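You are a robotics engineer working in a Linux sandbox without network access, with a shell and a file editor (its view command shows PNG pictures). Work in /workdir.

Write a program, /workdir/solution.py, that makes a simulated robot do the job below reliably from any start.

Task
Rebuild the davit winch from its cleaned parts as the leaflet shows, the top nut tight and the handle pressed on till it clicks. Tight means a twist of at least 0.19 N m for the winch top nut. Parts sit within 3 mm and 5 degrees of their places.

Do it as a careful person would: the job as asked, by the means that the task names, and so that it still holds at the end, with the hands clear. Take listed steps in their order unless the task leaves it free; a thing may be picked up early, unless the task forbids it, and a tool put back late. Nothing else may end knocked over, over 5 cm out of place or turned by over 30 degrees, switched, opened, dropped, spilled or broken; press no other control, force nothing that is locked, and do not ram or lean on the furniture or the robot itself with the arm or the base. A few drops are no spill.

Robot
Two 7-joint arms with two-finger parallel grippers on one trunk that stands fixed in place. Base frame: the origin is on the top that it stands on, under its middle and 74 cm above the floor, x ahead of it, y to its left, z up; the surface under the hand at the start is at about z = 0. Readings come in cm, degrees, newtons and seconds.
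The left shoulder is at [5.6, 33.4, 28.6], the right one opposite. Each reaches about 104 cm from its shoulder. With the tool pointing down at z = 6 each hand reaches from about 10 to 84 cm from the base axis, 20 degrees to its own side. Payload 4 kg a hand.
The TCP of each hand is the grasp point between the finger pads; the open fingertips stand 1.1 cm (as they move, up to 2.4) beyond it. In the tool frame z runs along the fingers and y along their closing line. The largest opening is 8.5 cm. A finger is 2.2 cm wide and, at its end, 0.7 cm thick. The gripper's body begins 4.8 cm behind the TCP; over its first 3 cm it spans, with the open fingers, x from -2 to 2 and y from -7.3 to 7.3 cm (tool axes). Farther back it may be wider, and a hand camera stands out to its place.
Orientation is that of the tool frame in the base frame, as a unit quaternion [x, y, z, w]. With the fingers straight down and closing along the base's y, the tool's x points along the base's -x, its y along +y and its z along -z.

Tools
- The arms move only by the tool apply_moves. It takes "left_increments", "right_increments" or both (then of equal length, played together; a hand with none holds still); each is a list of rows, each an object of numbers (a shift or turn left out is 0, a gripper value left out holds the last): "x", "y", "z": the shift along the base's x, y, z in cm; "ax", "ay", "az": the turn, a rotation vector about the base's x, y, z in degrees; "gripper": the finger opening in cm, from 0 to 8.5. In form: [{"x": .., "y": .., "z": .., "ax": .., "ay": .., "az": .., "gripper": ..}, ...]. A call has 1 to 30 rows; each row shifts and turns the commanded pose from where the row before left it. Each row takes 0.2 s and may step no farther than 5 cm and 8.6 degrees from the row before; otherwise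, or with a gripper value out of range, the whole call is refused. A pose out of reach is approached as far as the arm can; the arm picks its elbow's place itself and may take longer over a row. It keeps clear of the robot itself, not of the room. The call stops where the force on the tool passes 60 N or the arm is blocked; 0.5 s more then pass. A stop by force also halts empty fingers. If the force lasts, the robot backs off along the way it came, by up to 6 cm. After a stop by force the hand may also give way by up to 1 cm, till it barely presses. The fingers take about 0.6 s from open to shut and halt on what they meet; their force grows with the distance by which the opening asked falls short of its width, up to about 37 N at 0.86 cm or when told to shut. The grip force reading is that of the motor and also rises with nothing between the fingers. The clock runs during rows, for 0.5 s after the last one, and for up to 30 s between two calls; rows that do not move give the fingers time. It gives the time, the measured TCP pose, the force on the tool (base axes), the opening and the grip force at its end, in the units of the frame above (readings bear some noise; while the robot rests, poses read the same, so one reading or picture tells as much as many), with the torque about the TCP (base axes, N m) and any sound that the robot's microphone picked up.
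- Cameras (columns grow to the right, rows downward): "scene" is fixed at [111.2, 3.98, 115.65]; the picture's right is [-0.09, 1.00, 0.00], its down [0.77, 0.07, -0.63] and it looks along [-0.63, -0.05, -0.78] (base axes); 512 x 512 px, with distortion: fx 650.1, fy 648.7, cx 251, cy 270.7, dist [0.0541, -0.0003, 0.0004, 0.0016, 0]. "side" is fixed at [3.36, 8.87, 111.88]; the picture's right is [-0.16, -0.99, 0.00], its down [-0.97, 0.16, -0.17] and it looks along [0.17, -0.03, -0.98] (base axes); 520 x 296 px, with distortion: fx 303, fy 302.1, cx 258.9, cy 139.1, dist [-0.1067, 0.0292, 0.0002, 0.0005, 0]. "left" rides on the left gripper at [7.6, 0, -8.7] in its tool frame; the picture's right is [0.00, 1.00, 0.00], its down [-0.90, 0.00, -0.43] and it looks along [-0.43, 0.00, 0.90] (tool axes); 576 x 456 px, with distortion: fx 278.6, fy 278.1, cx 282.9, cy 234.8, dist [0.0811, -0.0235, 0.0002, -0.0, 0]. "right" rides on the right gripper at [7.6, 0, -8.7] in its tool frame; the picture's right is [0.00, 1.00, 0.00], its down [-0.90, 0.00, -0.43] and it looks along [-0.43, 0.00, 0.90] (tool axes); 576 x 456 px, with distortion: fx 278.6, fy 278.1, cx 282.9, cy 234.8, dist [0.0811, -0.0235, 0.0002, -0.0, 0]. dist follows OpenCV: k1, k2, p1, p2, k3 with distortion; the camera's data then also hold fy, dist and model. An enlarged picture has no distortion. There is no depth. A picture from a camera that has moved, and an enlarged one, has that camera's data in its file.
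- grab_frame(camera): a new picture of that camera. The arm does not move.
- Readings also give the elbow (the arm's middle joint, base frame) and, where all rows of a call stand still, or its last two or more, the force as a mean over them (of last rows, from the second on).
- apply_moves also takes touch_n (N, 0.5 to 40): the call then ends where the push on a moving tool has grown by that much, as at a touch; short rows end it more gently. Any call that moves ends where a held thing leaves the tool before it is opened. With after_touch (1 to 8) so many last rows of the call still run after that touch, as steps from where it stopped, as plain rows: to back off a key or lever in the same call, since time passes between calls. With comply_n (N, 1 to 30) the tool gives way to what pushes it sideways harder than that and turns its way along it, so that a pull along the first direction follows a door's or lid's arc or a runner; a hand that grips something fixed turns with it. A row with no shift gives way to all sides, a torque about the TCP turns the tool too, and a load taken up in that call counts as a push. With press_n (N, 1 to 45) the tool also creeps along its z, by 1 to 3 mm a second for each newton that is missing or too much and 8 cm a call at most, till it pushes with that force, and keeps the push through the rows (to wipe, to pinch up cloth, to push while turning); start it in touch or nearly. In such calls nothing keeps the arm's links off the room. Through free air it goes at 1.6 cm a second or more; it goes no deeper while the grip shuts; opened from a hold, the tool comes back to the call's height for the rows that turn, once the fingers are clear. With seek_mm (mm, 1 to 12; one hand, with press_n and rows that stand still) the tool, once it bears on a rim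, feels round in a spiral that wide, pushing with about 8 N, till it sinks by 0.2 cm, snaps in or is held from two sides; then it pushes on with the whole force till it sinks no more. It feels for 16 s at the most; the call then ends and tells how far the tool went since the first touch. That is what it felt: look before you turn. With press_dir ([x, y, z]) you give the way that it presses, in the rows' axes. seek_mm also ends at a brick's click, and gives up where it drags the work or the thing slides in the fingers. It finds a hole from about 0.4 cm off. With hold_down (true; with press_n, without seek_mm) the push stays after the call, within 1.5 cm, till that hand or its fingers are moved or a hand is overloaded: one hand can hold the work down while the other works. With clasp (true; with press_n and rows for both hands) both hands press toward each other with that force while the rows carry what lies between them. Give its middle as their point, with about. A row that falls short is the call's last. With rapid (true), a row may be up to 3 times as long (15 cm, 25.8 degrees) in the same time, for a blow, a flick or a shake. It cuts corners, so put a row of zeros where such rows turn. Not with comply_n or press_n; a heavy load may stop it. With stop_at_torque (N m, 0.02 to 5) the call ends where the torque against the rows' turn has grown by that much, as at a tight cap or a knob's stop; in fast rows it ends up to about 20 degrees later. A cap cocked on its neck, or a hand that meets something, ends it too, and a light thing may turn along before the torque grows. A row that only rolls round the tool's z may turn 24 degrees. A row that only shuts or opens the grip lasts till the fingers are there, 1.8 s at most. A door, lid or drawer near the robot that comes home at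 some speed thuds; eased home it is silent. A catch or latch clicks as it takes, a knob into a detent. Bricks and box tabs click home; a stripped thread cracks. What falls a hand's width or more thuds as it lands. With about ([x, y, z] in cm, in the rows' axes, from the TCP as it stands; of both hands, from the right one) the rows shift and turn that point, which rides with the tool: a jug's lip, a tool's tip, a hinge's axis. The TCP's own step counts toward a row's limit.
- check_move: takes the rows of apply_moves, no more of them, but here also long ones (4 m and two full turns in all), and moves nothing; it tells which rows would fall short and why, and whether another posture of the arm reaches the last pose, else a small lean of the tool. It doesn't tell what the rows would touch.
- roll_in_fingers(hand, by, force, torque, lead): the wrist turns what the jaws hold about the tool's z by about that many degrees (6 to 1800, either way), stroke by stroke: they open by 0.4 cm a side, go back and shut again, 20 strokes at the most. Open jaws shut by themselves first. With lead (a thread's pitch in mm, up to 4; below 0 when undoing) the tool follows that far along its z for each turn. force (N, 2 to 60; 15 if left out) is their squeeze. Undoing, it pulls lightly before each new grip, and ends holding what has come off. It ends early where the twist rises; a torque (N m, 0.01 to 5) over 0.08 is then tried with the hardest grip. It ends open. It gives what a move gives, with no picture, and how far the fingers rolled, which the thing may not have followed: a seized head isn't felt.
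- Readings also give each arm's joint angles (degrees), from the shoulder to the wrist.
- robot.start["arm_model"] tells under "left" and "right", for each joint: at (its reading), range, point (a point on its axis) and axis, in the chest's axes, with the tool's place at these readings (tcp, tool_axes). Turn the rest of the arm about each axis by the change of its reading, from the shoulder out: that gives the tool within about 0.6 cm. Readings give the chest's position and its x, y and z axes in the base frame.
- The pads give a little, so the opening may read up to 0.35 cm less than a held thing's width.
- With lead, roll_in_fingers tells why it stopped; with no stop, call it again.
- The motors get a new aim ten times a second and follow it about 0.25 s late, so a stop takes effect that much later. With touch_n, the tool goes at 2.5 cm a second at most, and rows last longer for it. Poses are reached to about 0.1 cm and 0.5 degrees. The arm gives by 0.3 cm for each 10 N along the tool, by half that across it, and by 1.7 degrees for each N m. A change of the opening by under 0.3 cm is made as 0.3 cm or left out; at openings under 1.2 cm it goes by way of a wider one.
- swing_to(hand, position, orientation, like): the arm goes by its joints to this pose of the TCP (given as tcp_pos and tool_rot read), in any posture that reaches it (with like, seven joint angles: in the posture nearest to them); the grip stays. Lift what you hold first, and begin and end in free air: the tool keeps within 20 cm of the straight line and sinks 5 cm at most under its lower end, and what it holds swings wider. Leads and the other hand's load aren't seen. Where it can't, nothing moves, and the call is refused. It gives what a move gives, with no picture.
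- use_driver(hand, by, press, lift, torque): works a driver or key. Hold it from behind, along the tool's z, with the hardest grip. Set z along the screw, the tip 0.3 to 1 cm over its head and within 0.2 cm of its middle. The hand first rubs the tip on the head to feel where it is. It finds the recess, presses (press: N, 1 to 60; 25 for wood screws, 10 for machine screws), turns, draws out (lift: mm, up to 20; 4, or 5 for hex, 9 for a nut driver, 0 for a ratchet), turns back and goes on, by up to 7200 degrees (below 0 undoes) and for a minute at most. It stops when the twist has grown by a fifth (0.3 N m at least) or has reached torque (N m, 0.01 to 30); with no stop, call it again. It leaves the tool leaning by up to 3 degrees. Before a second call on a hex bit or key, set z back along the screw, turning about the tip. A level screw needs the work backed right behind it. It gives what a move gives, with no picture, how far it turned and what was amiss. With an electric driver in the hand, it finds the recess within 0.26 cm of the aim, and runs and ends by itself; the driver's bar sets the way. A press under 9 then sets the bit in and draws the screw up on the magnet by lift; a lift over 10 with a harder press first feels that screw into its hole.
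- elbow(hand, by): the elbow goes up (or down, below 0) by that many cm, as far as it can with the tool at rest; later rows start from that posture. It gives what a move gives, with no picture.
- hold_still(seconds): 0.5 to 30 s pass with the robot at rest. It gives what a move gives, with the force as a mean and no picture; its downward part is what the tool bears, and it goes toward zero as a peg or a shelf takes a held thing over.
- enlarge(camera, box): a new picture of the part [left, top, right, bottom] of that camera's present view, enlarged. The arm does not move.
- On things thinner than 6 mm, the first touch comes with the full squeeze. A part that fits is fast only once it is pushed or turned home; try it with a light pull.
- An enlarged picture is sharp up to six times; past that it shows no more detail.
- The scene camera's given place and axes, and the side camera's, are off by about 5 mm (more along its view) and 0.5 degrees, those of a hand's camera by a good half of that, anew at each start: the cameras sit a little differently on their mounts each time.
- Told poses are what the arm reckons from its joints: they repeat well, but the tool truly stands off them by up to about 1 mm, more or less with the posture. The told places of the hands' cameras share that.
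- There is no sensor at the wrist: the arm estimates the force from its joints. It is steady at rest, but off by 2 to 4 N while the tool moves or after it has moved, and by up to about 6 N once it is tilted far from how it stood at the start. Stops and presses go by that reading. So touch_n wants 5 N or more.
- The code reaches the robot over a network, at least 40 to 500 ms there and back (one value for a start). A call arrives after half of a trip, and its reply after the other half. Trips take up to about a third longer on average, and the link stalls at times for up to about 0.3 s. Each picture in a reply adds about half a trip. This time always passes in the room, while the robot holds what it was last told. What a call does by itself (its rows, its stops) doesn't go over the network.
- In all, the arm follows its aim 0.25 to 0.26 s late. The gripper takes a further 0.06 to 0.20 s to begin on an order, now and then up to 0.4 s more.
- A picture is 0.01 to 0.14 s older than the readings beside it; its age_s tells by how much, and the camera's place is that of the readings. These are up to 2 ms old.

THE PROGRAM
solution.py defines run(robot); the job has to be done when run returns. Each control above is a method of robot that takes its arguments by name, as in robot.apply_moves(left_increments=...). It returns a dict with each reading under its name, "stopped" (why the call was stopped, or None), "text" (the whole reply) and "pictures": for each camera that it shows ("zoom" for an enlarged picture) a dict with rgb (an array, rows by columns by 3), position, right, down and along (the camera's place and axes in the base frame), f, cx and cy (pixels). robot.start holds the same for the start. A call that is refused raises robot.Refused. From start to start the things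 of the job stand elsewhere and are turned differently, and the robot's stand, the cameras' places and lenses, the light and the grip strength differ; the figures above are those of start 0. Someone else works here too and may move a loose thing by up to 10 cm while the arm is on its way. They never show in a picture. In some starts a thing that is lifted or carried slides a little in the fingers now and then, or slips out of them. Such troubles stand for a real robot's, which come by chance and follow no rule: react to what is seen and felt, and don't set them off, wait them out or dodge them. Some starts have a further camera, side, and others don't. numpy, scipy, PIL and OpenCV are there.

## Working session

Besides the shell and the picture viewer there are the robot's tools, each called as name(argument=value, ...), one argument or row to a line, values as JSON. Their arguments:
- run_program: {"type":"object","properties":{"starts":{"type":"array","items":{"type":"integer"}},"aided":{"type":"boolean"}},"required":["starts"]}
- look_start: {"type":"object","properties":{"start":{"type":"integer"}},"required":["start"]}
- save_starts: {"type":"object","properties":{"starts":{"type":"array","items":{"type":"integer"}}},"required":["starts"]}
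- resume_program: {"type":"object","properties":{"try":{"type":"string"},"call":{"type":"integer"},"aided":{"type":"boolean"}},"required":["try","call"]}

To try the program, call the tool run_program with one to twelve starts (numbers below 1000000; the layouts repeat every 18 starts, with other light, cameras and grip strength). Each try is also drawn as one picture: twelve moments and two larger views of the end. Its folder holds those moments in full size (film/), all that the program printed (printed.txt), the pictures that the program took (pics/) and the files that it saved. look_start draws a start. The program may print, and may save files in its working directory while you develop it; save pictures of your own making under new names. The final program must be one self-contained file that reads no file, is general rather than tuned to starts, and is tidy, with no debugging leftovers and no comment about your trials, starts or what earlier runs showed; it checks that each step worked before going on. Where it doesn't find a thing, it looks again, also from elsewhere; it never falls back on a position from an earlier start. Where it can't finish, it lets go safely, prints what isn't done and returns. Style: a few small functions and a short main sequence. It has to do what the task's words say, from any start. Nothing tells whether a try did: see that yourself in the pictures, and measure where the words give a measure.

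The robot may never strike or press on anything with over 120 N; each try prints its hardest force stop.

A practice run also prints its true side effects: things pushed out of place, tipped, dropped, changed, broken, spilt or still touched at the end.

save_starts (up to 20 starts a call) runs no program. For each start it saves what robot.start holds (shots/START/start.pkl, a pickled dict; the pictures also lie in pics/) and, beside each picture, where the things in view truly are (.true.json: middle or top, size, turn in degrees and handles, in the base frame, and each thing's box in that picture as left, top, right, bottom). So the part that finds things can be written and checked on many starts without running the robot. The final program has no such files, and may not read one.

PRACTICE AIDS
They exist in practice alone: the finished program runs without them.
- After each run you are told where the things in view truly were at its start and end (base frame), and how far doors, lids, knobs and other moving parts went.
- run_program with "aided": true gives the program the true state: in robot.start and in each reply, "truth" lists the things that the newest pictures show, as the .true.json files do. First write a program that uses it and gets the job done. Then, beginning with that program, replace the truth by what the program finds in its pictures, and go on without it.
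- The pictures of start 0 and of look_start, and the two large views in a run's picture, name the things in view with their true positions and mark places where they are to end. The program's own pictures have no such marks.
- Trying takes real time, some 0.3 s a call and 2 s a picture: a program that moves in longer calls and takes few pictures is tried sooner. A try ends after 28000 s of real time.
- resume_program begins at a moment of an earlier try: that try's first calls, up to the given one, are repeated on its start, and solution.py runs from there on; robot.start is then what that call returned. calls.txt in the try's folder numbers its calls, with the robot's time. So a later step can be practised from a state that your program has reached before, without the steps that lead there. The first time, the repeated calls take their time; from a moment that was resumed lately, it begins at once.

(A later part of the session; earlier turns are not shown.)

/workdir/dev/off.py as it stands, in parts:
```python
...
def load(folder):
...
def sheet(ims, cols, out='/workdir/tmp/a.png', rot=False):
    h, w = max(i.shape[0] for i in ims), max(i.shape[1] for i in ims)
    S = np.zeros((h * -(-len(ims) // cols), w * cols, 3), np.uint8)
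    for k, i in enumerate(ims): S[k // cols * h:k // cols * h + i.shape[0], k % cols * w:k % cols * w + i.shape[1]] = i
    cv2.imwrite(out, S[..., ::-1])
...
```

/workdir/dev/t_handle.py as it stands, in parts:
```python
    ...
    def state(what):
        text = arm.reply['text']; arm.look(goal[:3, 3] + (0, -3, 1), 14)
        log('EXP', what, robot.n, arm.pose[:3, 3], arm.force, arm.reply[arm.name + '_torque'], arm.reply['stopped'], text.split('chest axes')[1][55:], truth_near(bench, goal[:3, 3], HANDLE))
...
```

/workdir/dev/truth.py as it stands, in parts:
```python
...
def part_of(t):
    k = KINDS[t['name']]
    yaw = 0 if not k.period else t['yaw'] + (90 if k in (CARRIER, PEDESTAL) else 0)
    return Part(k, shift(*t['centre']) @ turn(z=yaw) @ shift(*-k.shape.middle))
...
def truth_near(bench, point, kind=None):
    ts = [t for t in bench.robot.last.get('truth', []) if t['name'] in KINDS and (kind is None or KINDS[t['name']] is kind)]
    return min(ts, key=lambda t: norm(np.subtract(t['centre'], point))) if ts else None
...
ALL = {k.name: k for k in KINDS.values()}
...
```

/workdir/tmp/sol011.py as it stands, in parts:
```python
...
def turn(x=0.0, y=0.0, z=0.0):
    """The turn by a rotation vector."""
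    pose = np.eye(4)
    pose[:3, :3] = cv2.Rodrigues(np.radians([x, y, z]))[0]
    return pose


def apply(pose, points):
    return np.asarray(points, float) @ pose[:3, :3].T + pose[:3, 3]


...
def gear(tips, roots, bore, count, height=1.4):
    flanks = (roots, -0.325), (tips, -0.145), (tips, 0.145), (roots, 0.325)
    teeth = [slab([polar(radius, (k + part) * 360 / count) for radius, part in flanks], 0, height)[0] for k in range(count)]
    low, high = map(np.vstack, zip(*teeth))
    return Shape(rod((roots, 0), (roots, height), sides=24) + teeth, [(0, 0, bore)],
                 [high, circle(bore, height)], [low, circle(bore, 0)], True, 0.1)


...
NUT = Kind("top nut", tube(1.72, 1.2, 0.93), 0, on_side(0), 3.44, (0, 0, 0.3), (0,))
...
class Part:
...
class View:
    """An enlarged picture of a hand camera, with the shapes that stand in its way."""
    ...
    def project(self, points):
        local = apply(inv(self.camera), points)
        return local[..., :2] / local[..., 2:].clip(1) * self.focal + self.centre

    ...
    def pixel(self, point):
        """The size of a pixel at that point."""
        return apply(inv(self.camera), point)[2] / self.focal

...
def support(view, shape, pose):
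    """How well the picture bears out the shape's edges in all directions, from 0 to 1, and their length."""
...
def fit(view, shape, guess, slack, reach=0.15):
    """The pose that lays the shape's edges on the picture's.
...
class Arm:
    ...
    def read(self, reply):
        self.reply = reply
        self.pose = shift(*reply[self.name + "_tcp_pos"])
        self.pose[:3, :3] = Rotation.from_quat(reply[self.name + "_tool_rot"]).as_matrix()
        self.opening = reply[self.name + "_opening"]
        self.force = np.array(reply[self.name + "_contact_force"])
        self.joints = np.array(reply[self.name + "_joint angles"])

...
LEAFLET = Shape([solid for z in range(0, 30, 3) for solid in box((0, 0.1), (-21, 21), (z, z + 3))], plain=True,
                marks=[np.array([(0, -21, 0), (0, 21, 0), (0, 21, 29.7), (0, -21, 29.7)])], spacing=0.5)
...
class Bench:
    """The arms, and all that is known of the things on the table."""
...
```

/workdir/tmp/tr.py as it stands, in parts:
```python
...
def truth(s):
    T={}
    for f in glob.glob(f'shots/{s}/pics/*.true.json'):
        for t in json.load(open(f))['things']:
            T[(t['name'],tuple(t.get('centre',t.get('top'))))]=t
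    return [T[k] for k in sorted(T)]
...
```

```bash
cd /workdir && cat src/60_handling.py dev/rec.py dev/truth.py dev/t_exp.py dev/t_handle.py dev/off.py tmp/replay.py
```

```text
# ---------------------------------------------------------------- handling

def approach(bench, kind, seat):
    """Go above a part and look at it again, until the plan for it holds."""
    plan = choose(bench, kind, seat)
    for _ in range(5):
        log_plan(bench, plan)  # DEV
        arm, part, tool = bench.use(plan.arm), plan.part, plan.hold.tool
        arm.travel(HOVER @ tool, tool)
        arm.grip(plan.hold.width + PLAY)
        seen = identify(bench, arm.look(part.middle, max(part.kind.shape.size) + 6), part.middle, [part.kind], part)
        if not seen:
            bench.parts.remove(part)
            raise Trouble(f"the {part.kind.name} is not where it was")
        part.pose = seen.pose
        plan = choose(bench, kind, seat)
        change = difference(tool, plan.hold.tool)
        if plan.arm is arm and plan.part is part and norm(change[:3]) < 1.2 and norm(change[3:]) < 20:
            return plan
    raise Trouble(f"no steady way to the {kind.name} was found")


def pick_up(plan):
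    """Take the part from just below the hand and lift it."""
    arm, hold, name = plan.arm, plan.hold, plan.part.kind.name
    above = shift(*2.2 * (hold.pose[:3, 2] if lean_of(hold.pose) < 45 else np.array([0, 0, 1]))) @ hold.tool
    if abs(arm.opening - hold.width - PLAY) > 0.3:
        arm.grip(hold.width + PLAY)
    arm.settle(above)
    arm.move(hold.tool, step=0.6, touch_n=9)
    if norm(difference(arm.pose, hold.tool)[:3]) > 0.3:
        raise Trouble(f"the fingers met something at the {name}")
    arm.load = Load(plan.part, inv(arm.pose) @ hold.pose, hold.width, arm.pose)
    arm.grip(0)
    log('  gripped', arm.opening, hold.width)  # DEV
    if arm.opening > hold.width + 0.2:
        raise Trouble(f"the {name} sits askew in the fingers")
    arm.move(above, step=1)
    arm.rise()


def let_go(arm):
    """Open the fingers a little and lift them off the part."""
    load, arm.load = arm.load, None
    load.part.pose = arm.pose @ load.pose
    arm.grip(load.width + PLAY)
    arm.move(shift(z=2.5) @ arm.pose, step=1)


def set_down(arm, tool):
    """Set the held part down with the tool in that pose."""
    part = arm.load.part
    arm.travel(shift(z=3) @ tool, tool)
    arm.move(shift(z=-0.2) @ tool, step=0.5, touch_n=7)
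    let_go(arm)
    if lean_of(part.pose) < 45:
        part.pose = shift(*part.pose[:2, 3], apply(part.pose, part.kind.shape.corners)[:, 2].min()) @ turn(z=yaw_of(part.pose))


def measure_held(bench, arm):
    """Measure how the part sits in the hand. Returns how far the pedestal seems shifted from here."""
    load, part = arm.load, arm.load.part
    shape = part.kind.shape
    arm.rest()
    part.pose = arm.pose @ load.pose
    view = arm.look(apply(part.pose, (0, 0, shape.size[2] * 0.8)), 2 * shape.size[1] + 7)
    _, seen = sighting(view, part.kind, part.pose, (0.3, 0.3, 3, 5), 0.2)
    log_held(bench, view, part, seen)  # DEV
    if seen.support < 0.3:
        raise Trouble(f"the {part.kind.name} is not seen in the fingers")
    part.pose, load.pose = seen.pose, inv(arm.pose) @ seen.pose
    view.screens += [(other.kind.shape, other.pose) for other in bench.parts if other.seated or other is part]
    base = fit(view, PEDESTAL.shape, bench.base, (0.1, 0.02, 0.02, 0.3))
    log('  base', difference(bench.base, base), support(view, PEDESTAL.shape, base))  # DEV
    return base @ inv(bench.base)


def line_up(bench, arm, goal, top):
    """Bring the held part just over the pin or shaft whose top is given. Returns the tool's pose for the goal."""
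    arm.travel(at_height(goal, top + 1.2) @ inv(arm.load.pose), goal @ inv(arm.load.pose))
    tool = measure_held(bench, arm) @ goal @ inv(arm.load.pose)
    arm.settle(shift(z=top + 0.5 - goal[2, 3]) @ tool)
    return tool


def lower(bench, arm, goal, top, sink=0.2):
    """Lower the held part over the pin or shaft, until it rests at the goal."""
    for _ in range(4):
        tool = line_up(bench, arm, goal, top)
        arm.move(shift(z=-sink) @ tool, step=0.5, touch_n=14)
        log('  lowered', difference(tool, arm.pose), arm.force)  # DEV
        if arm.pose[2, 3] - tool[2, 3] < 0.25:
            return
    raise Trouble(f"the {arm.load.part.kind.name} does not go on")


def mount(bench, arm, goal, top):
    part = arm.load.part
    if part.kind in (NUT, HANDLE):  # DEV
        return experiment(bench, arm, goal, top)  # DEV
    lower(bench, arm, goal, top, 0 if part.kind is PLATE else 0.2)
    let_go(arm)
    part.pose, part.seated = shift(z=-FALL.get(part.kind, 0)) @ goal, True
    arm.move(shift(z=4) @ arm.pose)
    arm.rest()
    view = arm.look(part.middle, max(part.kind.shape.size) + 6)
    view.screens.append((PEDESTAL.shape, bench.base))
    _, seen = sighting(view, part.kind, part.pose, (0.2, 0.3, 2, 5), 0.15)
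    log_held(bench, view, part, seen, 'RESULT')  # DEV


FALL = {PLATE: 0.4}


def recover(bench):
    """Free the working hand after a mishap: what it still holds goes back to where it was taken."""
    arm = bench.arm
    bench.failures.append((arm, arm.aim))
    try:
        if arm.load and norm(difference(arm.pose, arm.load.origin)[:3]) > 0.5 and arm.opening > 0.5:
            set_down(arm, arm.load.origin)
    except Trouble:
        pass
    if arm.load:
        bench.parts.remove(arm.load.part)
        let_go(arm)
    arm.rise()


def do_step(bench, kind, seat, top):
    """Bring a part of this kind to its seat, by way of a free place if need be."""
    for attempt in range(10):
        try:
            survey(bench, [kind], bench.arm.pose[:3, 3])
            plan = approach(bench, kind, bench.base @ shift(z=FALL.get(kind, 0)) @ seat)
            pick_up(plan)
            if plan.direct:
                return mount(bench, plan.arm, plan.goal, TRAY_TOP + top)
            set_down(plan.arm, plan.goal @ plan.grasp)
        except Trouble as trouble:
            log('TROUBLE', trouble, 'call', bench.robot.n)  # DEV
            recover(bench)
    raise Trouble(f"the {kind.name} could not be fitted")


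def run(robot):
    robot = Rec(robot)  # DEV
    bench, done = Bench(robot), 0
    try:
        get_bearings(bench)
        survey(bench, SMALL_KINDS + BIG_KINDS, apply(bench.base, (0, 40, 0)))
        log_survey(bench)  # DEV
        for step in STEPS:
            do_step(bench, *step)
            done += 1
    except Trouble as trouble:
        print(f"Stopped: {trouble}. Not fitted: {', '.join(step[0].name for step in STEPS[done:])}.")
    for arm in bench.arms:
        arm.park()

# ---- development recorder
import pickle as _pk, time as _tm
class Rec:
    def __init__(s, robot):
        s._r, s.start, s.Refused, s.log = robot, robot.start, robot.Refused, []
        s.n = -1; s._f = open('rec.pkl', 'wb'); s._put('start', {}, robot.start)
    def _put(s, name, kw, out):
        o = dict(out); s.last = out; s.n += 1
        if 'pictures' in o:
            o['pictures'] = {k: dict(v, rgb=cv2.imencode('.png', v['rgb'])[1]) for k, v in o['pictures'].items()}
        _pk.dump((name, kw, o), s._f); s._f.flush()
    def __getattr__(s, name):
        def call(**kw):
            try: out = getattr(s._r, name)(**kw)
            except s.Refused as e:
                s._put(name, kw, {'refused': str(e)}); raise
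            s._put(name, kw, out); return out
        return call

# ---- development: logging against the true state
np.set_printoptions(precision=2, suppress=True, linewidth=200)
KINDS = {'large winch gear': LARGE_GEAR, 'small winch gear': SMALL_GEAR, 'gear carrier': CARRIER, 'winch pawl': PAWL, 'roller bearing': BEARING,
         'bearing spacer': SPACER, 'winch drum': DRUM, 'winch top plate': PLATE, 'winch top nut': NUT, 'winch handle': HANDLE, 'winch pedestal': PEDESTAL}
def part_of(t):
    k = KINDS[t['name']]
    yaw = 0 if not k.period else t['yaw'] + (90 if k in (CARRIER, PEDESTAL) else 0)
    return Part(k, shift(*t['centre']) @ turn(z=yaw) @ shift(*-k.shape.middle))
def fmt(x):
    if isinstance(x, (float, np.floating)): return f'{x:.2f}'
    if isinstance(x, tuple): return '(' + ' '.join(map(fmt, x)) + ')'
    return str(x)
def log(*a):
    with open('log.txt', 'a') as f: print(*map(fmt, a), file=f)
def truth_near(bench, point, kind=None):
    ts = [t for t in bench.robot.last.get('truth', []) if t['name'] in KINDS and (kind is None or KINDS[t['name']] is kind)]
    return min(ts, key=lambda t: norm(np.subtract(t['centre'], point))) if ts else None
def versus(bench, part, kind=None):
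    t = truth_near(bench, part.middle, kind)
    return t and f"true {KINDS[t['name']].name} off {part.middle - t['centre']} tilt {t['tilt']} yaw {t['yaw']}"
def log_found(bench, view, point, flat, leaning, part):
    if part is None: return log('  found nothing', point)
    log('  found' if part.support > SURE else '  reject', bench.robot.n, part.kind.name, part.support, part.middle, 'lean', round(lean_of(part.pose)), 'yaw', round(yaw_of(part.pose)), versus(bench, part),
        '|', *[f'{p.kind.name[:7]}{"L" if lean_of(p.pose) > 45 else ""}:{e:.1f}/{p.support:.2f}' for e, p in flat], 'lean', max(e for e, p in leaning))
def log_held(bench, view, part, seen, what='  held'):
    log(what, bench.robot.n, part.kind.name, seen.support, difference(part.pose, seen.pose), versus(bench, seen, part.kind))
def log_plan(bench, way):
    place = way.goal @ way.grasp
    log('PLAN', 'direct' if way.direct else 'aside', way.part.kind.name, way.arm.name, way.cost, way.part.middle, 'tilt', round(180 - lean_of(way.hold.tool)), 'w', way.hold.width, 'yaw', round(yaw_of(way.hold.tool)), round(yaw_of(place)), place[:3, 3], 'call', bench.robot.n, 't', way.arm.reply['t'])
def log_survey(bench):
    log('SURVEY', len(bench.parts), 'lacks', [k.name for k in SMALL_KINDS + BIG_KINDS if bench.lacks(k)], 'call', bench.robot.n)
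ALL = {k.name: k for k in KINDS.values()}
def dump(bench, what, **more):
    """Saves the bench's state, for working on it offline."""
    state = dict(what=what, n=bench.robot.n, base=bench.base, parts=[(p.kind.name, p.pose, p.support, p.seated) for p in bench.parts],
                 leaflet=[pose for shape, pose in bench.fixtures if shape is LEAFLET], mounts=[a.mount for a in bench.arms],
                 arm=bench.arm and bench.arm.name, poses=[a.pose for a in bench.arms], **more)
    with open('state.pkl', 'ab') as f: _pk.dump(state, f)
def experiment(bench, arm, goal, top):
    part = arm.load.part; robot = bench.robot
    tool = line_up(bench, arm, goal, top)
    log('EXP before touch', robot.n)
    arm.move(shift(z=-0.2) @ tool, step=0.3, touch_n=8)
    log('EXP touch', robot.n, difference(tool, arm.pose), arm.reply['text'])
    if part.kind is NUT:
        for k in range(3):
            arm.read(robot.roll_in_fingers(hand=arm.name, by=1440, lead=1.75, torque=0.25))
            log('EXP roll', robot.n, difference(tool, arm.pose), arm.reply['text'])
            arm.look(goal[:3, 3], 8); log(truth_near(bench, goal[:3, 3], NUT))
    else:
        arm.move(shift(z=-1.5) @ tool, step=0.3, touch_n=40)
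        log('EXP press', robot.n, difference(tool, arm.pose), arm.reply['text'])
    let_go(arm); part.pose, part.seated = goal, True
    arm.move(shift(z=4) @ arm.pose); arm.look(goal[:3, 3], 12); log(truth_near(bench, goal[:3, 3], part.kind))
def run(robot):
    robot = Rec(robot); bench = Bench(robot)
    variant = int(abs(robot.start['left_tcp_pos'][0]) * 100) % 1
    t = [t for t in robot.start['truth'] if 'handle' in t['name']][0]
    x = {-21.1: 3.0, -16.1: 7.5, -31.1: 5.0}.get(t['centre'][1], 3.0)
    HANDLE.grip, HANDLE.width, HANDLE.yaws = (x, 0, 0.35), 1.55, (0,)
    get_bearings(bench)
    bench.parts = [part_of(t) for t in robot.start['truth'] if t['name'] in KINDS and 'pedestal' not in t['name']]
    kind, seat, top = STEPS[-1]
    plan = approach(bench, kind, bench.base @ seat)
    pick_up(plan); arm = plan.arm; part = plan.part; goal = plan.goal
    def state(what):
        text = arm.reply['text']; arm.look(goal[:3, 3] + (0, -3, 1), 14)
        log('EXP', what, robot.n, arm.pose[:3, 3], arm.force, arm.reply[arm.name + '_torque'], arm.reply['stopped'], text.split('chest axes')[1][55:], truth_near(bench, goal[:3, 3], HANDLE))
    tool = line_up(bench, arm, goal, TRAY_TOP + top); log('tool', tool[:3, 3], x); state('lined up')
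    arm.move(shift(z=-0.2) @ tool, step=0.3, touch_n=6); state('touch')
    let_go(arm); arm.rest(); state('released')
    arm.move(shift(z=3) @ arm.pose); arm.grip(0)
    press = shift(*goal[:3, 3] + (0, 0, 1.75 + finger_reach(0))) @ pointing(yaw_of(arm.pose), 0)
    arm.settle(shift(z=2) @ press); state('above')
    for f in (6, 10, 10, 10, 10):
        arm.move(shift(z=-1.5) @ press, step=0.2, touch_n=f); state(f'press {f}')
    arm.move(shift(z=4) @ press); state('end')
# offline harness: load the sources and a recording
import glob, pickle, sys, time, types
exec(''.join(open(f).read() for f in sorted(glob.glob('/workdir/src/*.py'))))
def stream(path):
    out = []
    with open(path, 'rb') as f:
        while True:
            try: name, kw, o = pickle.load(f)
            except EOFError: return out
            for p in o.get('pictures', {}).values(): p['rgb'] = cv2.imdecode(p['rgb'], 1)
            out.append((name, kw, o))
def load(folder):
    log = stream(glob.glob(f'/workdir/runs/{folder}*/rec.pkl')[0])
    robot = types.SimpleNamespace(start=log[0][2])
    arms = {n: Arm(robot, n) for n in ('left', 'right')}
    views = []
    for i, (name, kw, o) in enumerate(log):
        if 'left_tcp_pos' in o:
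            for a in arms.values(): a.read(o)
        if name == 'enlarge' and 'pictures' in o and kw['camera'] in arms:
            v = View(arms[kw['camera']], o['pictures']['zoom']); v.rgb = o['pictures']['zoom']['rgb']; v.truth = o.get('truth', []); v.n = i
            views.append(v)
    return log, arms, views
def draw(view, items, scale=1, crop=None):
    im = cv2.resize(view.rgb, None, fx=scale, fy=scale, interpolation=cv2.INTER_CUBIC)
    for shape, pose, *label in items:
        p = visible_edges(view, shape, pose)[0]
        if not len(p): continue
        px = (view.project(apply(pose, p)) + .5) * scale - .5
        for u, v in px: cv2.circle(im, (int(round(u)), int(round(v))), 0, (0, 255, 0), -1)
        if label: cv2.putText(im, label[0], (int(px[:, 0].min()), int(px[:, 1].min()) - 2), 0, .4, (255, 255, 0), 1)
    return im
def sheet(ims, cols, out='/workdir/tmp/a.png', rot=False):
    h, w = max(i.shape[0] for i in ims), max(i.shape[1] for i in ims)
    S = np.zeros((h * -(-len(ims) // cols), w * cols, 3), np.uint8)
    for k, i in enumerate(ims): S[k // cols * h:k // cols * h + i.shape[0], k % cols * w:k % cols * w + i.shape[1]] = i
    cv2.imwrite(out, S[..., ::-1])
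np.set_printoptions(precision=3, suppress=True, linewidth=170)
# replays a recording through the solution that made it, dumping the states
import sys, os, pickle, cv2, glob
folder = sys.argv[1]; src = open(sys.argv[2]).read()
G = {'__name__': 'sol'}; import types; mod = types.ModuleType('sol'); sys.modules['sol'] = mod; G = mod.__dict__
exec(src + open('/workdir/dev/truth.py').read().split("ALL = ")[1].join(["\nALL = ", ""]), G)
def stream(path):
    with open(path, 'rb') as f:
        while True:
            try: name, kw, o = pickle.load(f)
            except EOFError: return
            for p in o.get('pictures', {}).values(): p['rgb'] = cv2.imdecode(p['rgb'], 1)
            yield name, kw, o
class Refused(Exception): pass
class Fake:
    Refused = Refused
    def __init__(s): s.it = stream(f'/workdir/runs/{folder}/rec.pkl'); s.start = s.last = next(s.it)[2]; s.n = 0
    def __getattr__(s, name):
        def call(**kw):
            n, k, o = next(s.it); s.n += 1; s.last = o
            assert n == name, (s.n, n, name)
            if 'refused' in o: raise Refused(o['refused'])
            return o
        return call
G['Rec'] = lambda r: r; G['_pk'] = pickle
os.makedirs(f'/workdir/tmp/{folder}', exist_ok=True); os.chdir(f'/workdir/tmp/{folder}')
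for f in ('state.pkl', 'log.txt'):
    if os.path.exists(f): os.remove(f)
ident, meas, rec = G['identify'], G['measure_held'], G['recover']
def identify(bench, view, point, kinds, known=None):
    G['dump'](bench, 'identify', point=point, kinds=[k.name for k in kinds], known=bench.parts.index(known) if known else None); return ident(bench, view, point, kinds, known)
def measure_held(bench, arm):
    G['dump'](bench, 'held', index=bench.parts.index(arm.load.part), pose=arm.load.pose); return meas(bench, arm)
def recover(bench):
    G['dump'](bench, 'trouble'); return rec(bench)
G.update(identify=identify, measure_held=measure_held, recover=recover)
try: G['run'](Fake())
finally: os.system(f'cp state.pkl /workdir/runs/{folder}/state.pkl')
```

```bash
cd /workdir && grep -v '^    play' runs/012_start0/log.txt | cut -c1-330 | tail -16; tail -25 runs/012_start0/calls.txt | cut -c1-200; python3 - <<'E'
import pickle
f=open('/workdir/runs/012_start0/rec.pkl','rb')
L=[]
while True:
    try: L.append(pickle.load(f))
    except EOFError: break
n,k,o=[l for l in L if l[0]=='apply_moves'][-2]
print(o.keys()); print(o['text'])
print(L[0][2]['truth'][0]); print([t for t in L[0][2]['truth'] if 'handle' in t['name']])
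E
```

```text
PLAN direct handle left 1.61 [ 25.6 -31.1   4.9] tilt 0 w 1.55 yaw -90 -90 [ 35.56 -13.64  18.25] call 23 t 59.00
  found 27 handle 0.59 [ 25.6  -31.13   4.72] lean 1 yaw -90 true handle off [ 0.   -0.03 -0.18] tilt 0 yaw -90.0 | handleL:4.3/0.36 handleL:7.5/0.39 handle:16.5/0.53 lean 20.76
  gripped 1.72 1.55
  held 37 handle 0.64 [-0.04  0.03  0.01  0.51 -1.28  0.56] true handle off [-0.01 -0.03 -0.23] tilt 1 yaw -90.0
  base [-0.02  0.02  0.01 -0.    0.    0.07] (0.71 139.97)
tool [ 35.56 -13.61  18.29] 5.00
EXP lined up 42 [ 35.63 -13.66  20.36] [-1.1 -2.  -1.2] [0.32, -0.11, 0.24] None  {'name': 'winch handle', 'centre': [35.6, -16.1, 21.5], 'size': [17.6, 2.6, 7.4], 'yaw': -90.0, 'tilt': 1, 'foot_top_z': [17.6, 25.4]}
EXP touch 44 [ 35.56 -13.6   18.27] [ 0.3 -2.2  2. ] [0.43, -0.38, 0.13] None  {'name': 'winch handle', 'centre': [35.5, -16.1, 19.3], 'size': [17.6, 2.6, 7.4], 'yaw': -91.0, 'tilt': 0, 'foot_top_z': [15.6, 23.0]}
EXP released 48 [ 35.47 -13.52  20.54] [-0.9 -0.9 -0.5] [0.16, -0.21, 0.24] None  {'name': 'winch handle', 'centre': [35.5, -16.1, 19.3], 'size': [17.6, 2.6, 7.4], 'yaw': -91.0, 'tilt': 0, 'foot_top_z': [15.6, 23.0]}
EXP above 52 [35.54 -8.61 21.55] [-1.2  0.5 -0.3] [0.02, -0.21, -0.01] None  {'name': 'winch handle', 'centre': [35.5, -16.1, 19.3], 'size': [17.6, 2.6, 7.4], 'yaw': -91.0, 'tilt': 0, 'foot_top_z': [15.6, 23.0]}
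EXP press 6 54 [35.59 -8.68 19.74] [-1.6 -1.5  0.7] [0.1, -0.19, 0.09] stopped in row 13 (left hand): the force on the tool changed by as much as was asked; the commanded pose now lies on the row's line, as far along as the tool got topped in row 13 (left hand): the force on the tool changed by as much as was asked; the commande
EXP press 10 56 [35.62 -8.68 19.74] [-1.1 -1.2  0.6] [0.13, -0.14, 0.09] stopped in row 5 (left hand): the force on the tool changed by as much as was asked; the commanded pose now lies on the row's line, as far along as the tool got topped in row 5 (left hand): the force on the tool changed by as much as was asked; the commande
EXP press 10 58 [35.61 -8.68 19.74] [-0.4 -1.6  0.7] [0.19, 0.0, 0.08] stopped in row 5 (left hand): the force on the tool changed by as much as was asked; the commanded pose now lies on the row's line, as far along as the tool got topped in row 5 (left hand): the force on the tool changed by as much as was asked; the commanded 
EXP press 10 60 [35.59 -8.67 19.74] [0.1 0.2 0.4] [-0.04, 0.03, 0.13] stopped in row 5 (left hand): the force on the tool changed by as much as was asked; the commanded pose now lies on the row's line, as far along as the tool got topped in row 5 (left hand): the force on the tool changed by as much as was asked; the commanded p
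EXP press 10 62 [35.58 -8.67 19.74] [-0.6  1.1  0.3] [-0.18, -0.01, 0.16] stopped in row 5 (left hand): the force on the tool changed by as much as was asked; the commanded pose now lies on the row's line, as far along as the tool got topped in row 5 (left hand): the force on the tool changed by as much as was asked; the command
EXP end 64 [35.56 -8.55 23.62] [ 1.2  0.3 -3. ] [-0.02, 0.32, 0.12] None  {'name': 'winch handle', 'centre': [35.5, -16.1, 19.3], 'size': [17.6, 2.6, 7.4], 'yaw': -91.0, 'tilt': 0, 'foot_top_z': [15.6, 23.0]}
40 92.7 s apply_moves
41 93.5 s apply_moves
42 93.7 s enlarge
43 96.1 s apply_moves
44 96.3 s enlarge
45 98.4 s apply_moves
46 99.7 s apply_moves
47 100.8 s hold_still
48 101.0 s enlarge
49 102.1 s apply_moves
50 103.6 s apply_moves
51 105.1 s apply_moves
52 105.2 s enlarge
53 108.5 s apply_moves
54 108.7 s enlarge
55 110.5 s apply_moves
56 110.6 s enlarge
57 112.4 s apply_moves
58 112.5 s enlarge
59 114.3 s apply_moves
60 114.4 s enlarge
61 116.3 s apply_moves
62 116.4 s enlarge
63 117.6 s apply_moves
64 117.7 s enlarge
dict_keys(['stopped', 'text', 't', 'left_tcp_pos', 'left_tool_rot', 'left_contact_force', 'left_torque', 'left_opening', 'left_grasp_force', 'left_joint angles', 'left_elbow', 'right_tcp_pos', 'right_tool_rot', 'right_contact_force', 'right_torque', 'right_opening', 'right_grasp_force', 'right_joint angles', 'right_elbow', "left joints allow a turn about the tool's z of", 'chest position', 'chest axes', 'stopped in row 5 (left hand)', 'truth', 'pictures'])
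t: 116.3
left_tcp_pos: [35.58, -8.67, 19.74]
left_tool_rot: [0.711, 0.703, 0.0, 0.001]
left_contact_force: [-0.6, 1.1, 0.3]
left_torque: [-0.18, -0.01, 0.16]
left_opening: 0.0
left_grasp_force: 26.7
left_joint angles: [-89.4, -62.2, -87.2, 81.3, -62.8, 96.4, -96.4]
left_elbow: [4.51, -4.5, 47.7]
right_tcp_pos: [33.87, -50.05, 41.93]
right_tool_rot: [0.966, 0.258, 0.0, 0.001]
right_contact_force: [0.4, 0.5, 1.7]
right_torque: [-0.04, 0.22, -0.08]
right_opening: 8.52
right_grasp_force: 0.1
right_joint angles: [71.4, -18.1, 79.8, 85.8, 18.0, 97.1, 40.1]
right_elbow: [3.01, -45.08, 68.79]
left joints allow a turn about the tool's z of: [310.0, -80.0]
chest position: [0.01, -0.0, 28.57]
chest axes: [[1.0, 0.0, 0.0], [0.0, 1.0, 0.0], [0.0, 0.0, 1.0]]
stopped in row 5 (left hand): the force on the tool changed by as much as was asked; the commanded pose now lies on the row's line, as far along as the tool got
{'name': 'large winch gear', 'centre': [25.6, 5.4, 1.9], 'size': [3.9, 3.9, 1.4], 'yaw': -90.0, 'tilt': 0, 'foot_top_z': [1.2, 2.6]}
[{'name': 'winch handle', 'centre': [25.6, -31.1, 4.9], 'size': [17.6, 2.6, 7.4], 'yaw': -90.0, 'tilt': 0, 'foot_top_z': [1.2, 8.6]}]
```

```bash
cd /workdir && ls runs/011*/state.pkl; ps aux | grep replay | head -3; cat > dev/t_press.py <<'E'
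def run(robot):
    import time
    np.set_printoptions(precision=2, suppress=True, linewidth=200)
    def show(what, r):
        z = robot.enlarge(camera='left', box=[150, 100, 430, 400])
        t = [t for t in z.get('truth', []) if 'handle' in t['name']]
        print(what, r['left_tcp_pos'], r['left_contact_force'], {k: v for k, v in r.items() if not k.startswith(('left', 'right', 'chest', 'text', 'truth', 'pictures'))}, t)
        print('   TEXT', r['text'].split('chest axes')[1][55:])
    show('start', robot.start)
    for f in (10, 20, 30, 40):
        r = robot.apply_moves(left_increments=[{'z': -0.3}] * 12, touch_n=f); show(f'touch {f}', r)
    r = robot.apply_moves(left_increments=[{'z': 0}] * 12, press_n=45); show('press', r)
    r = robot.apply_moves(left_increments=[{'z': 1}] * 4); show('up', r)
E
(head -17 src/10_poses.py; cat dev/t_press.py) > solution.py; python3 -m py_compile solution.py
```

```text
runs/011_start17/state.pkl
runs/011_start3/state.pkl
runs/011_start9/state.pkl
agent     3678  0.0  0.0   4320  2672 ?        S    05:59   0:00 grep replay
```

resume_program(
  try="012_start0",
  call=51,
  aided=true,
)

```text
start 0: the program ran to its end; ended at 121 s after 13 calls; force stops 0; side effects: none; picture: runs/013_start0/film.png
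truly, at the start (base frame, cm): large winch gear middle [25.6, 5.4, 1.9], turned -90.0 degrees; small winch gear middle [35.0, 21.1, 1.9], turned 118.0 degrees; small winch gear middle [15.6, 21.4, 0.7], turned 147.0 degrees; small winch gear middle [22.8, 28.5, 1.9], turned 144.0 degrees; gear carrier middle [44.1, 7.9, 2.2], turned -78.0 degrees; winch pawl middle [45.1, -1.4, 1.9], turned -6.0 degrees; winch pawl middle [30.0, 28.1, 1.7], turned -146.0 degrees; winch pawl middle [23.6, 17.9, 1.9], turned 79.0 degrees; roller bearing middle [46.6, 18.6, 2.5], turned -19.0 degrees; bearing spacer middle [33.3, 27.1, 2.0], turned -143.0 degrees; roller bearing middle [46.5, 25.1, 2.5], turned -15.0 degrees; winch drum middle [43.1, -27.6, 6.4], turned -90.0 degrees; winch top plate middle [45.6, -40.6, 2.3], turned -90.0 degrees; winch top nut middle [36.0, -40.6, 1.8], turned 14.0 degrees; winch handle middle [25.6, -31.1, 4.9], turned -90.0 degrees; winch leaflet middle [63.8, 0.1, 13.3], turned -92.0 degrees
truly, at the end (base frame, cm): large winch gear middle [25.6, 5.4, 1.9], turned -90.0 degrees; small winch gear middle [35.0, 21.1, 1.9], turned 118.0 degrees; small winch gear middle [15.6, 21.4, 0.7], turned 147.0 degrees; small winch gear middle [22.8, 28.5, 1.9], turned 144.0 degrees; gear carrier middle [44.1, 7.9, 2.2], turned -78.0 degrees; winch pawl middle [45.1, -1.4, 1.9], turned -6.0 degrees; winch pawl middle [30.0, 28.1, 1.7], turned -146.0 degrees; winch pawl middle [23.6, 17.9, 1.9], turned 79.0 degrees; roller bearing middle [46.6, 18.6, 2.5], turned -19.0 degrees; bearing spacer middle [33.3, 27.1, 2.0], turned -143.0 degrees; roller bearing middle [46.5, 25.1, 2.5], turned -15.0 degrees; winch drum middle [43.1, -27.6, 6.4], turned -90.0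 degrees; winch top plate middle [45.6, -40.6, 2.3], turned -90.0 degrees; winch top nut middle [36.0, -40.6, 1.8], turned 14.0 degrees; winch handle middle [35.5, -16.1, 19.2], turned -91.0 degrees; winch pedestal middle [35.6, -8.6, 9.1], turned -90.0 degrees
he tool changed by as much as was asked; the commanded pose now lies on the row's line, as far along as the tool got", 't': 110.0, 'stopped in row 5 (left hand)': "the force on the tool changed by as much as was asked; the commanded pose now lies on the row's line, as far along as the tool got"} [{'name': 'winch handle', 'centre': [35.5, -16.1, 19.3], 'size': [17.6, 2.6, 7.4], 'yaw': -91.0, 'tilt': 0, 'foot_top_z': [15.6, 23.0]}]
   TEXT topped in row 5 (left hand): the force on the tool changed by as much as was asked; the commanded pose now lies on the row's line, as far along as the tool got
touch 30 [35.59, -8.66, 19.64] [-0.2, -3.0, 0.2] {'stopped': "stopped in row 7 (left hand): the force on the tool changed by as much as was asked; the commanded pose now lies on the row's line, as far along as the tool got", 't': 112.3, 'heard': 'snap', 'stopped in row 7 (left hand)': "the force on the tool changed by as much as was asked; the commanded pose now lies on the row's line, as far along as the tool got"} [{'name': 'winch handle', 'centre': [35.5, -16.1, 19.2], 'size': [17.6, 2.6, 7.4], 'yaw': -91.0, 'tilt': 0, 'foot_top_z': [15.5, 22.9]}]
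   TEXT eard: snap
stopped in row 7 (left hand): the force on the tool changed by as much as was asked; the commanded pose now lies on the row's line, as far along as the tool got
touch 40 [35.59, -8.64, 19.62] [-1.7, -1.7, 1.4] {'stopped': "stopped in row 9 (left hand): the force on the tool changed by as much as was asked; the commanded pose now lies on the row's line, as far along as the tool got", 't': 115.1, 'stopped in row 9 (left hand)': "the force on the tool changed by as much as was asked; the commanded pose now lies on the row's line, as far along as the tool got"} [{'name': 'winch handle', 'centre': [35.5, -16.1, 19.2], 'size': [17.6, 2.6, 7.4], 'yaw': -91.0, 'tilt': 0, 'foot_top_z': [15.5, 22.9]}]
   TEXT topped in row 9 (left hand): the force on the tool changed by as much as was asked; the commanded pose now lies on the row's line, as far along as the tool got
press [35.6, -8.65, 19.61] [-9.4, 2.7, 45.1] {'stopped': None, 't': 118.5} [{'name': 'winch handle', 'centre': [35.5, -16.1, 19.2], 'size': [17.6, 2.6, 7.4], 'yaw': -91.0, 'tilt': 0, 'foot_top_z': [15.5, 22.9]}]
   TEXT .0001, 1.0]]
up [35.57, -8.64, 21.19] [-1.7, -1.6, -2.1] {'stopped': None, 't': 120.2} [{'name': 'winch handle', 'centre': [35.5, -16.1, 19.2], 'size': [17.6, 2.6, 7.4], 'yaw': -91.0, 'tilt': 0, 'foot_top_z': [15.5, 22.9]}]
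   TEXT
```

```bash
cd /workdir
cat > dev/st.py <<'E'
# offline: rebuild bench and view for each dumped state
exec(open('/workdir/dev/off.py').read()); exec(open('/workdir/dev/truth.py').read())
def log(*a): print(*map(fmt, a))
def dump(*a, **k): pass
def pickles(path):
    with open(path, 'rb') as f:
        while True:
            try: yield pickle.load(f)
            except EOFError: return
def states(folder, what=None, only=None):
    """Yields (state, bench, view): view is the last enlarged picture (identify) or the next one (held, seated)."""
    calls = list(pickles(f'/workdir/runs/{folder}/rec.pkl'))
    start = calls[0][2]
    for p in start['pictures'].values(): p['rgb'] = cv2.imdecode(p['rgb'], 1)
    for s in pickles(f'/workdir/runs/{folder}/state.pkl'):
        if what and s['what'] != what or only and s['n'] not in only: continue
        robot = types.SimpleNamespace(start=start, n=s['n']); bench = Bench(robot); bench.base = s['base']
        bench.parts = [Part(ALL[n], p, q, d) for n, p, q, d in s['parts']]
        bench.fixtures += [(LEAFLET, p) for p in s['leaflet']]
        n = s['n']
        if s['what'] == 'held': n = next(i for i in range(n + 1, len(calls)) if calls[i][0] == 'enlarge')
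        else: n = next(i for i in range(n, 0, -1) if calls[i][0] == 'enlarge')
        last = next(c[2] for c in calls[n::-1] if 'left_tcp_pos' in c[2])
        for a, m in zip(bench.arms, s['mounts']): a.read(last); a.mount = m
        bench.arm = bench.arms[s['arm'] == 'right']; robot.last = o = calls[n][2]; robot.n = n
        pic = dict(o['pictures']['zoom']); pic['rgb'] = cv2.imdecode(pic['rgb'], 1)
        view = View(bench.arms[calls[n][1]['camera'] == 'right'], pic); view.rgb = pic['rgb']
        yield s, bench, view
E
cat > tmp/u1.py <<'E'
exec(open('/workdir/dev/st.py').read())
ims=[]
for f in ('011_start3','011_start9','011_start17'):
    for s,b,v in states(f,'identify'):
        if s['kinds']==['top nut'] or (len(s['kinds'])>1 and truth_near(b,s['point']) and 'nut' in truth_near(b,s['point'])['name']):
            t=truth_near(b,s['point'],NUT); p=part_of(t).pose
            p=fit(v,NUT.shape,p,(1,.02,.3,10),.2)
            res=[]
            for n in range(24,41):
                sh=gear(1.76,1.66,0.93,n,1.2)
                res.append(max(support(v,sh,fit(v,sh,p@turn(z=k*120/n),(.3,.02,.3,10),.05))[0] for k in range(3)))
            print(f,s['n'],t['size'],round(v.pixel(p[:3,3]),3),round(support(v,NUT.shape,p)[0],2),np.round(res,2))
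            u,w=v.project(apply(p,(0,0,.6))).astype(int); r=int(2.6/v.pixel(p[:3,3]))
            ims.append(cv2.resize(v.rgb[max(0,w-r):w+r,max(0,u-r):u+r],(400,400),interpolation=cv2.INTER_CUBIC))
sheet(ims,3)
E
OMP_NUM_THREADS=1 python3 tmp/u1.py
```

```text
011_start3 559 [3.4, 3.4, 1.2] 0.013 0.0 [0. 0. 0. 0. 0. 0. 0. 0. 0. 0. 0. 0. 0. 0. 0. 0. 0.]Traceback (most recent call last):
  File "/workdir/tmp/u1.py", line 14, in <module>
    ims.append(cv2.resize(v.rgb[max(0,w-r):w+r,max(0,u-r):u+r],(400,400),interpolation=cv2.INTER_CUBIC))
               ~~~~~~~~~~^^^^^^^^^^^^^^^^^^^^^^^^^^^^^^^^^^^^^^^^^^^^^^^^^^^^^^^^^^^^^^^^^^^^^^^^^^^^^^
cv2.error: OpenCV(4.12.0) /io/opencv/modules/imgproc/src/resize.cpp:4208: error: (-215:Assertion failed) !ssize.empty() in function 'resize'
```

View /workdir/tmp/a.png

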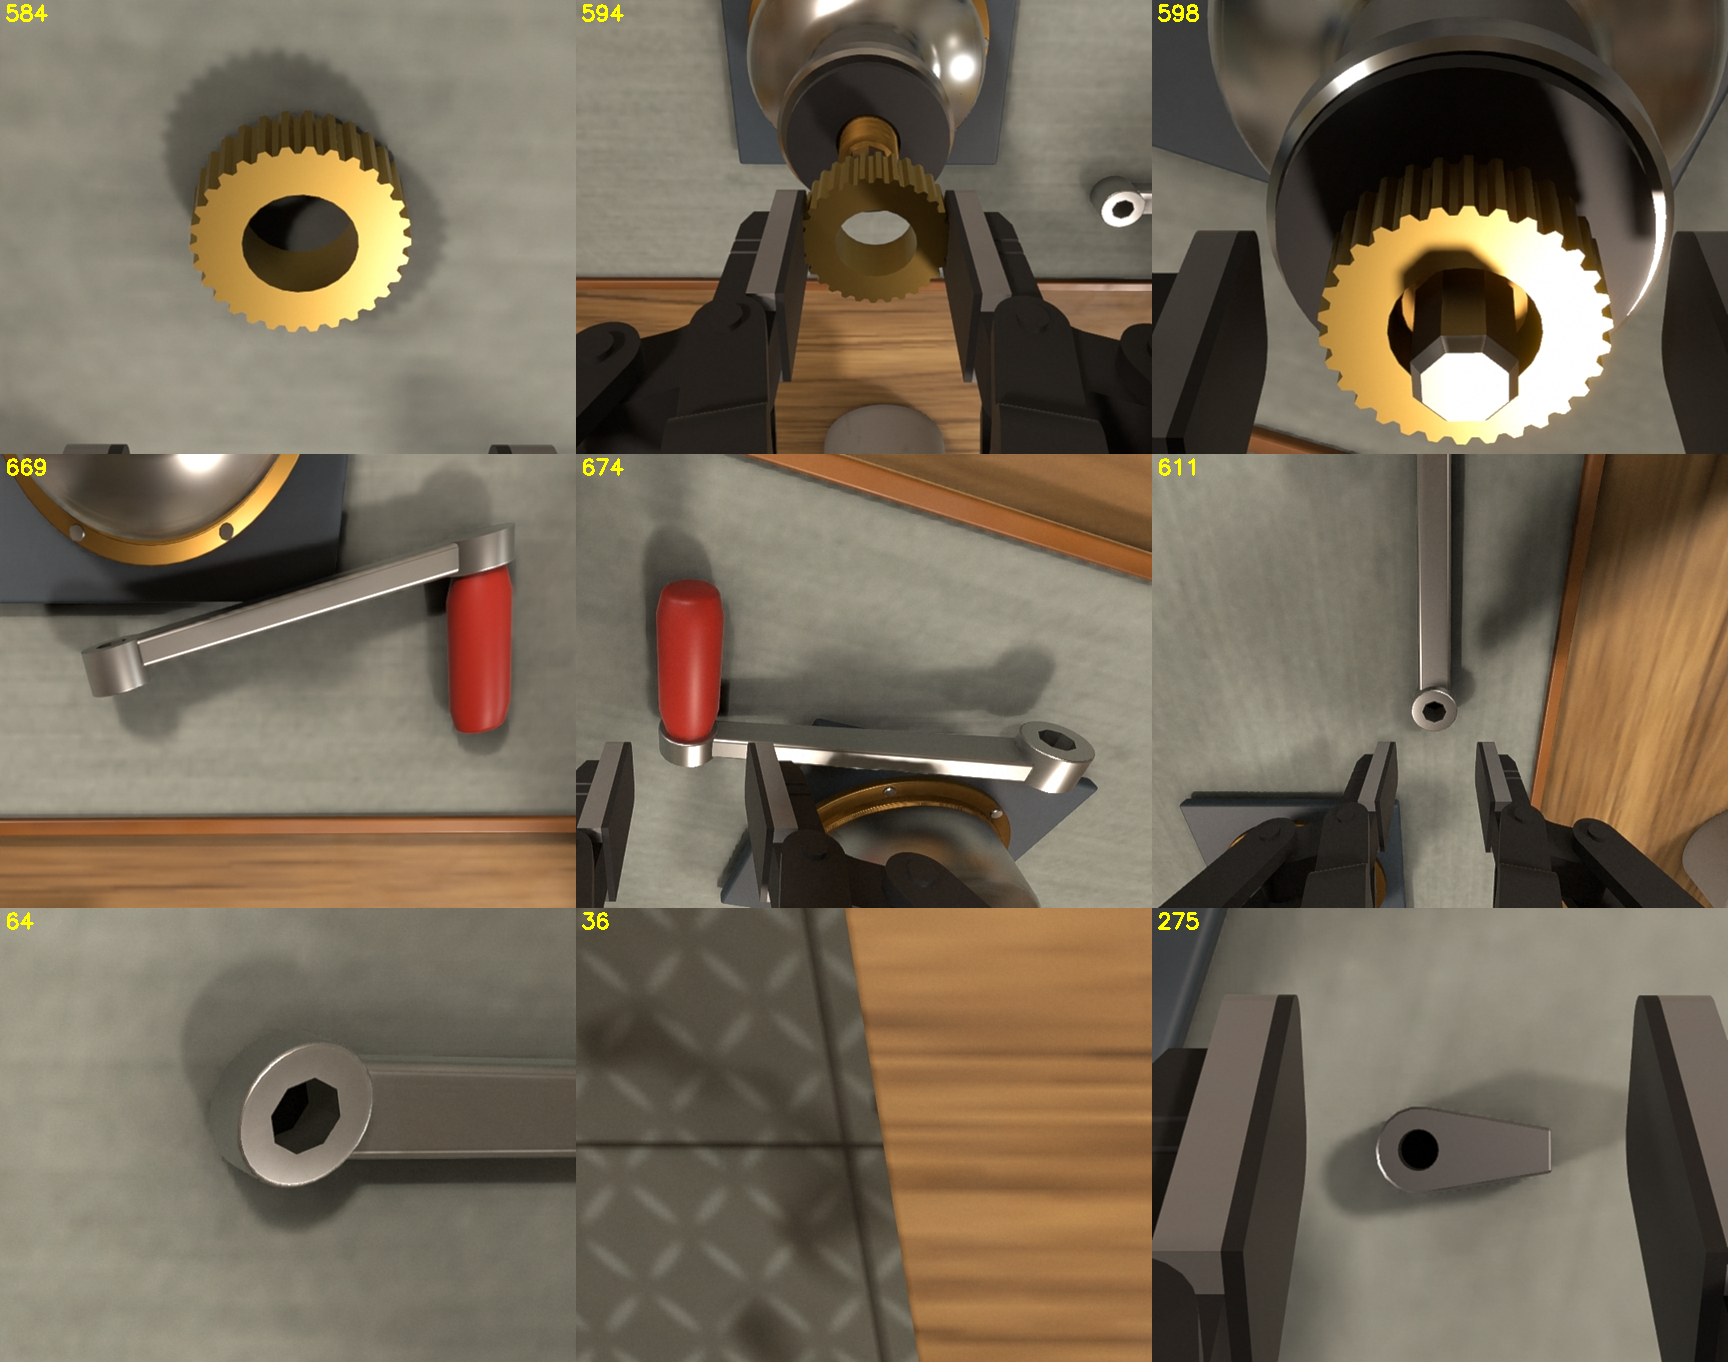

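```bash
cd /workdir && cat > tmp/u1.py <<'E'
exec(open('/workdir/dev/st.py').read())
from scipy.optimize import minimize
for f in ('011_start3','011_start9','011_start17'):
    for s,b,v in states(f,'identify'):
        t=truth_near(b,s['point'],NUT)
        if t and norm(np.subtract(t['centre'],s['point']))<3:
            p=part_of(t).pose
            p=fit(v,NUT.shape,p,(1,.02,.3,10),.2)
            res=[]
            for n in range(28,38):
                sh=gear(1.74,1.62,0.93,n,1.2)
                res.append(max(support(v,sh,fit(v,sh,p@turn(z=k*120/n),(.3,.02,.3,10),.05))[0] for k in range(3)))
            print(f,s['n'],t['size'],t['yaw'],round(v.pixel(p[:3,3]),3),round(support(v,NUT.shape,p)[0],2),np.round(res,2))
E
OMP_NUM_THREADS=1 python3 tmp/u1.py
```

```text
011_start3 580 [3.4, 3.4, 1.2] -90.0 0.024 0.39 [0.38 0.38 0.51 0.38 0.37 0.37 0.36 0.37 0.35 0.36]
011_start3 584 [3.4, 3.4, 1.2] -90.0 0.017 0.42 [0.39 0.45 0.52 0.38 0.37 0.39 0.38 0.38 0.38 0.38]
011_start17 75 [3.4, 3.4, 1.2] -29.0 0.023 0.41 [0.39 0.41 0.52 0.38 0.37 0.37 0.37 0.37 0.37 0.36]
011_start17 472 [3.4, 3.4, 1.2] -29.0 0.016 0.45 [0.39 0.42 0.6  0.39 0.38 0.41 0.4  0.39 0.39 0.38]
```

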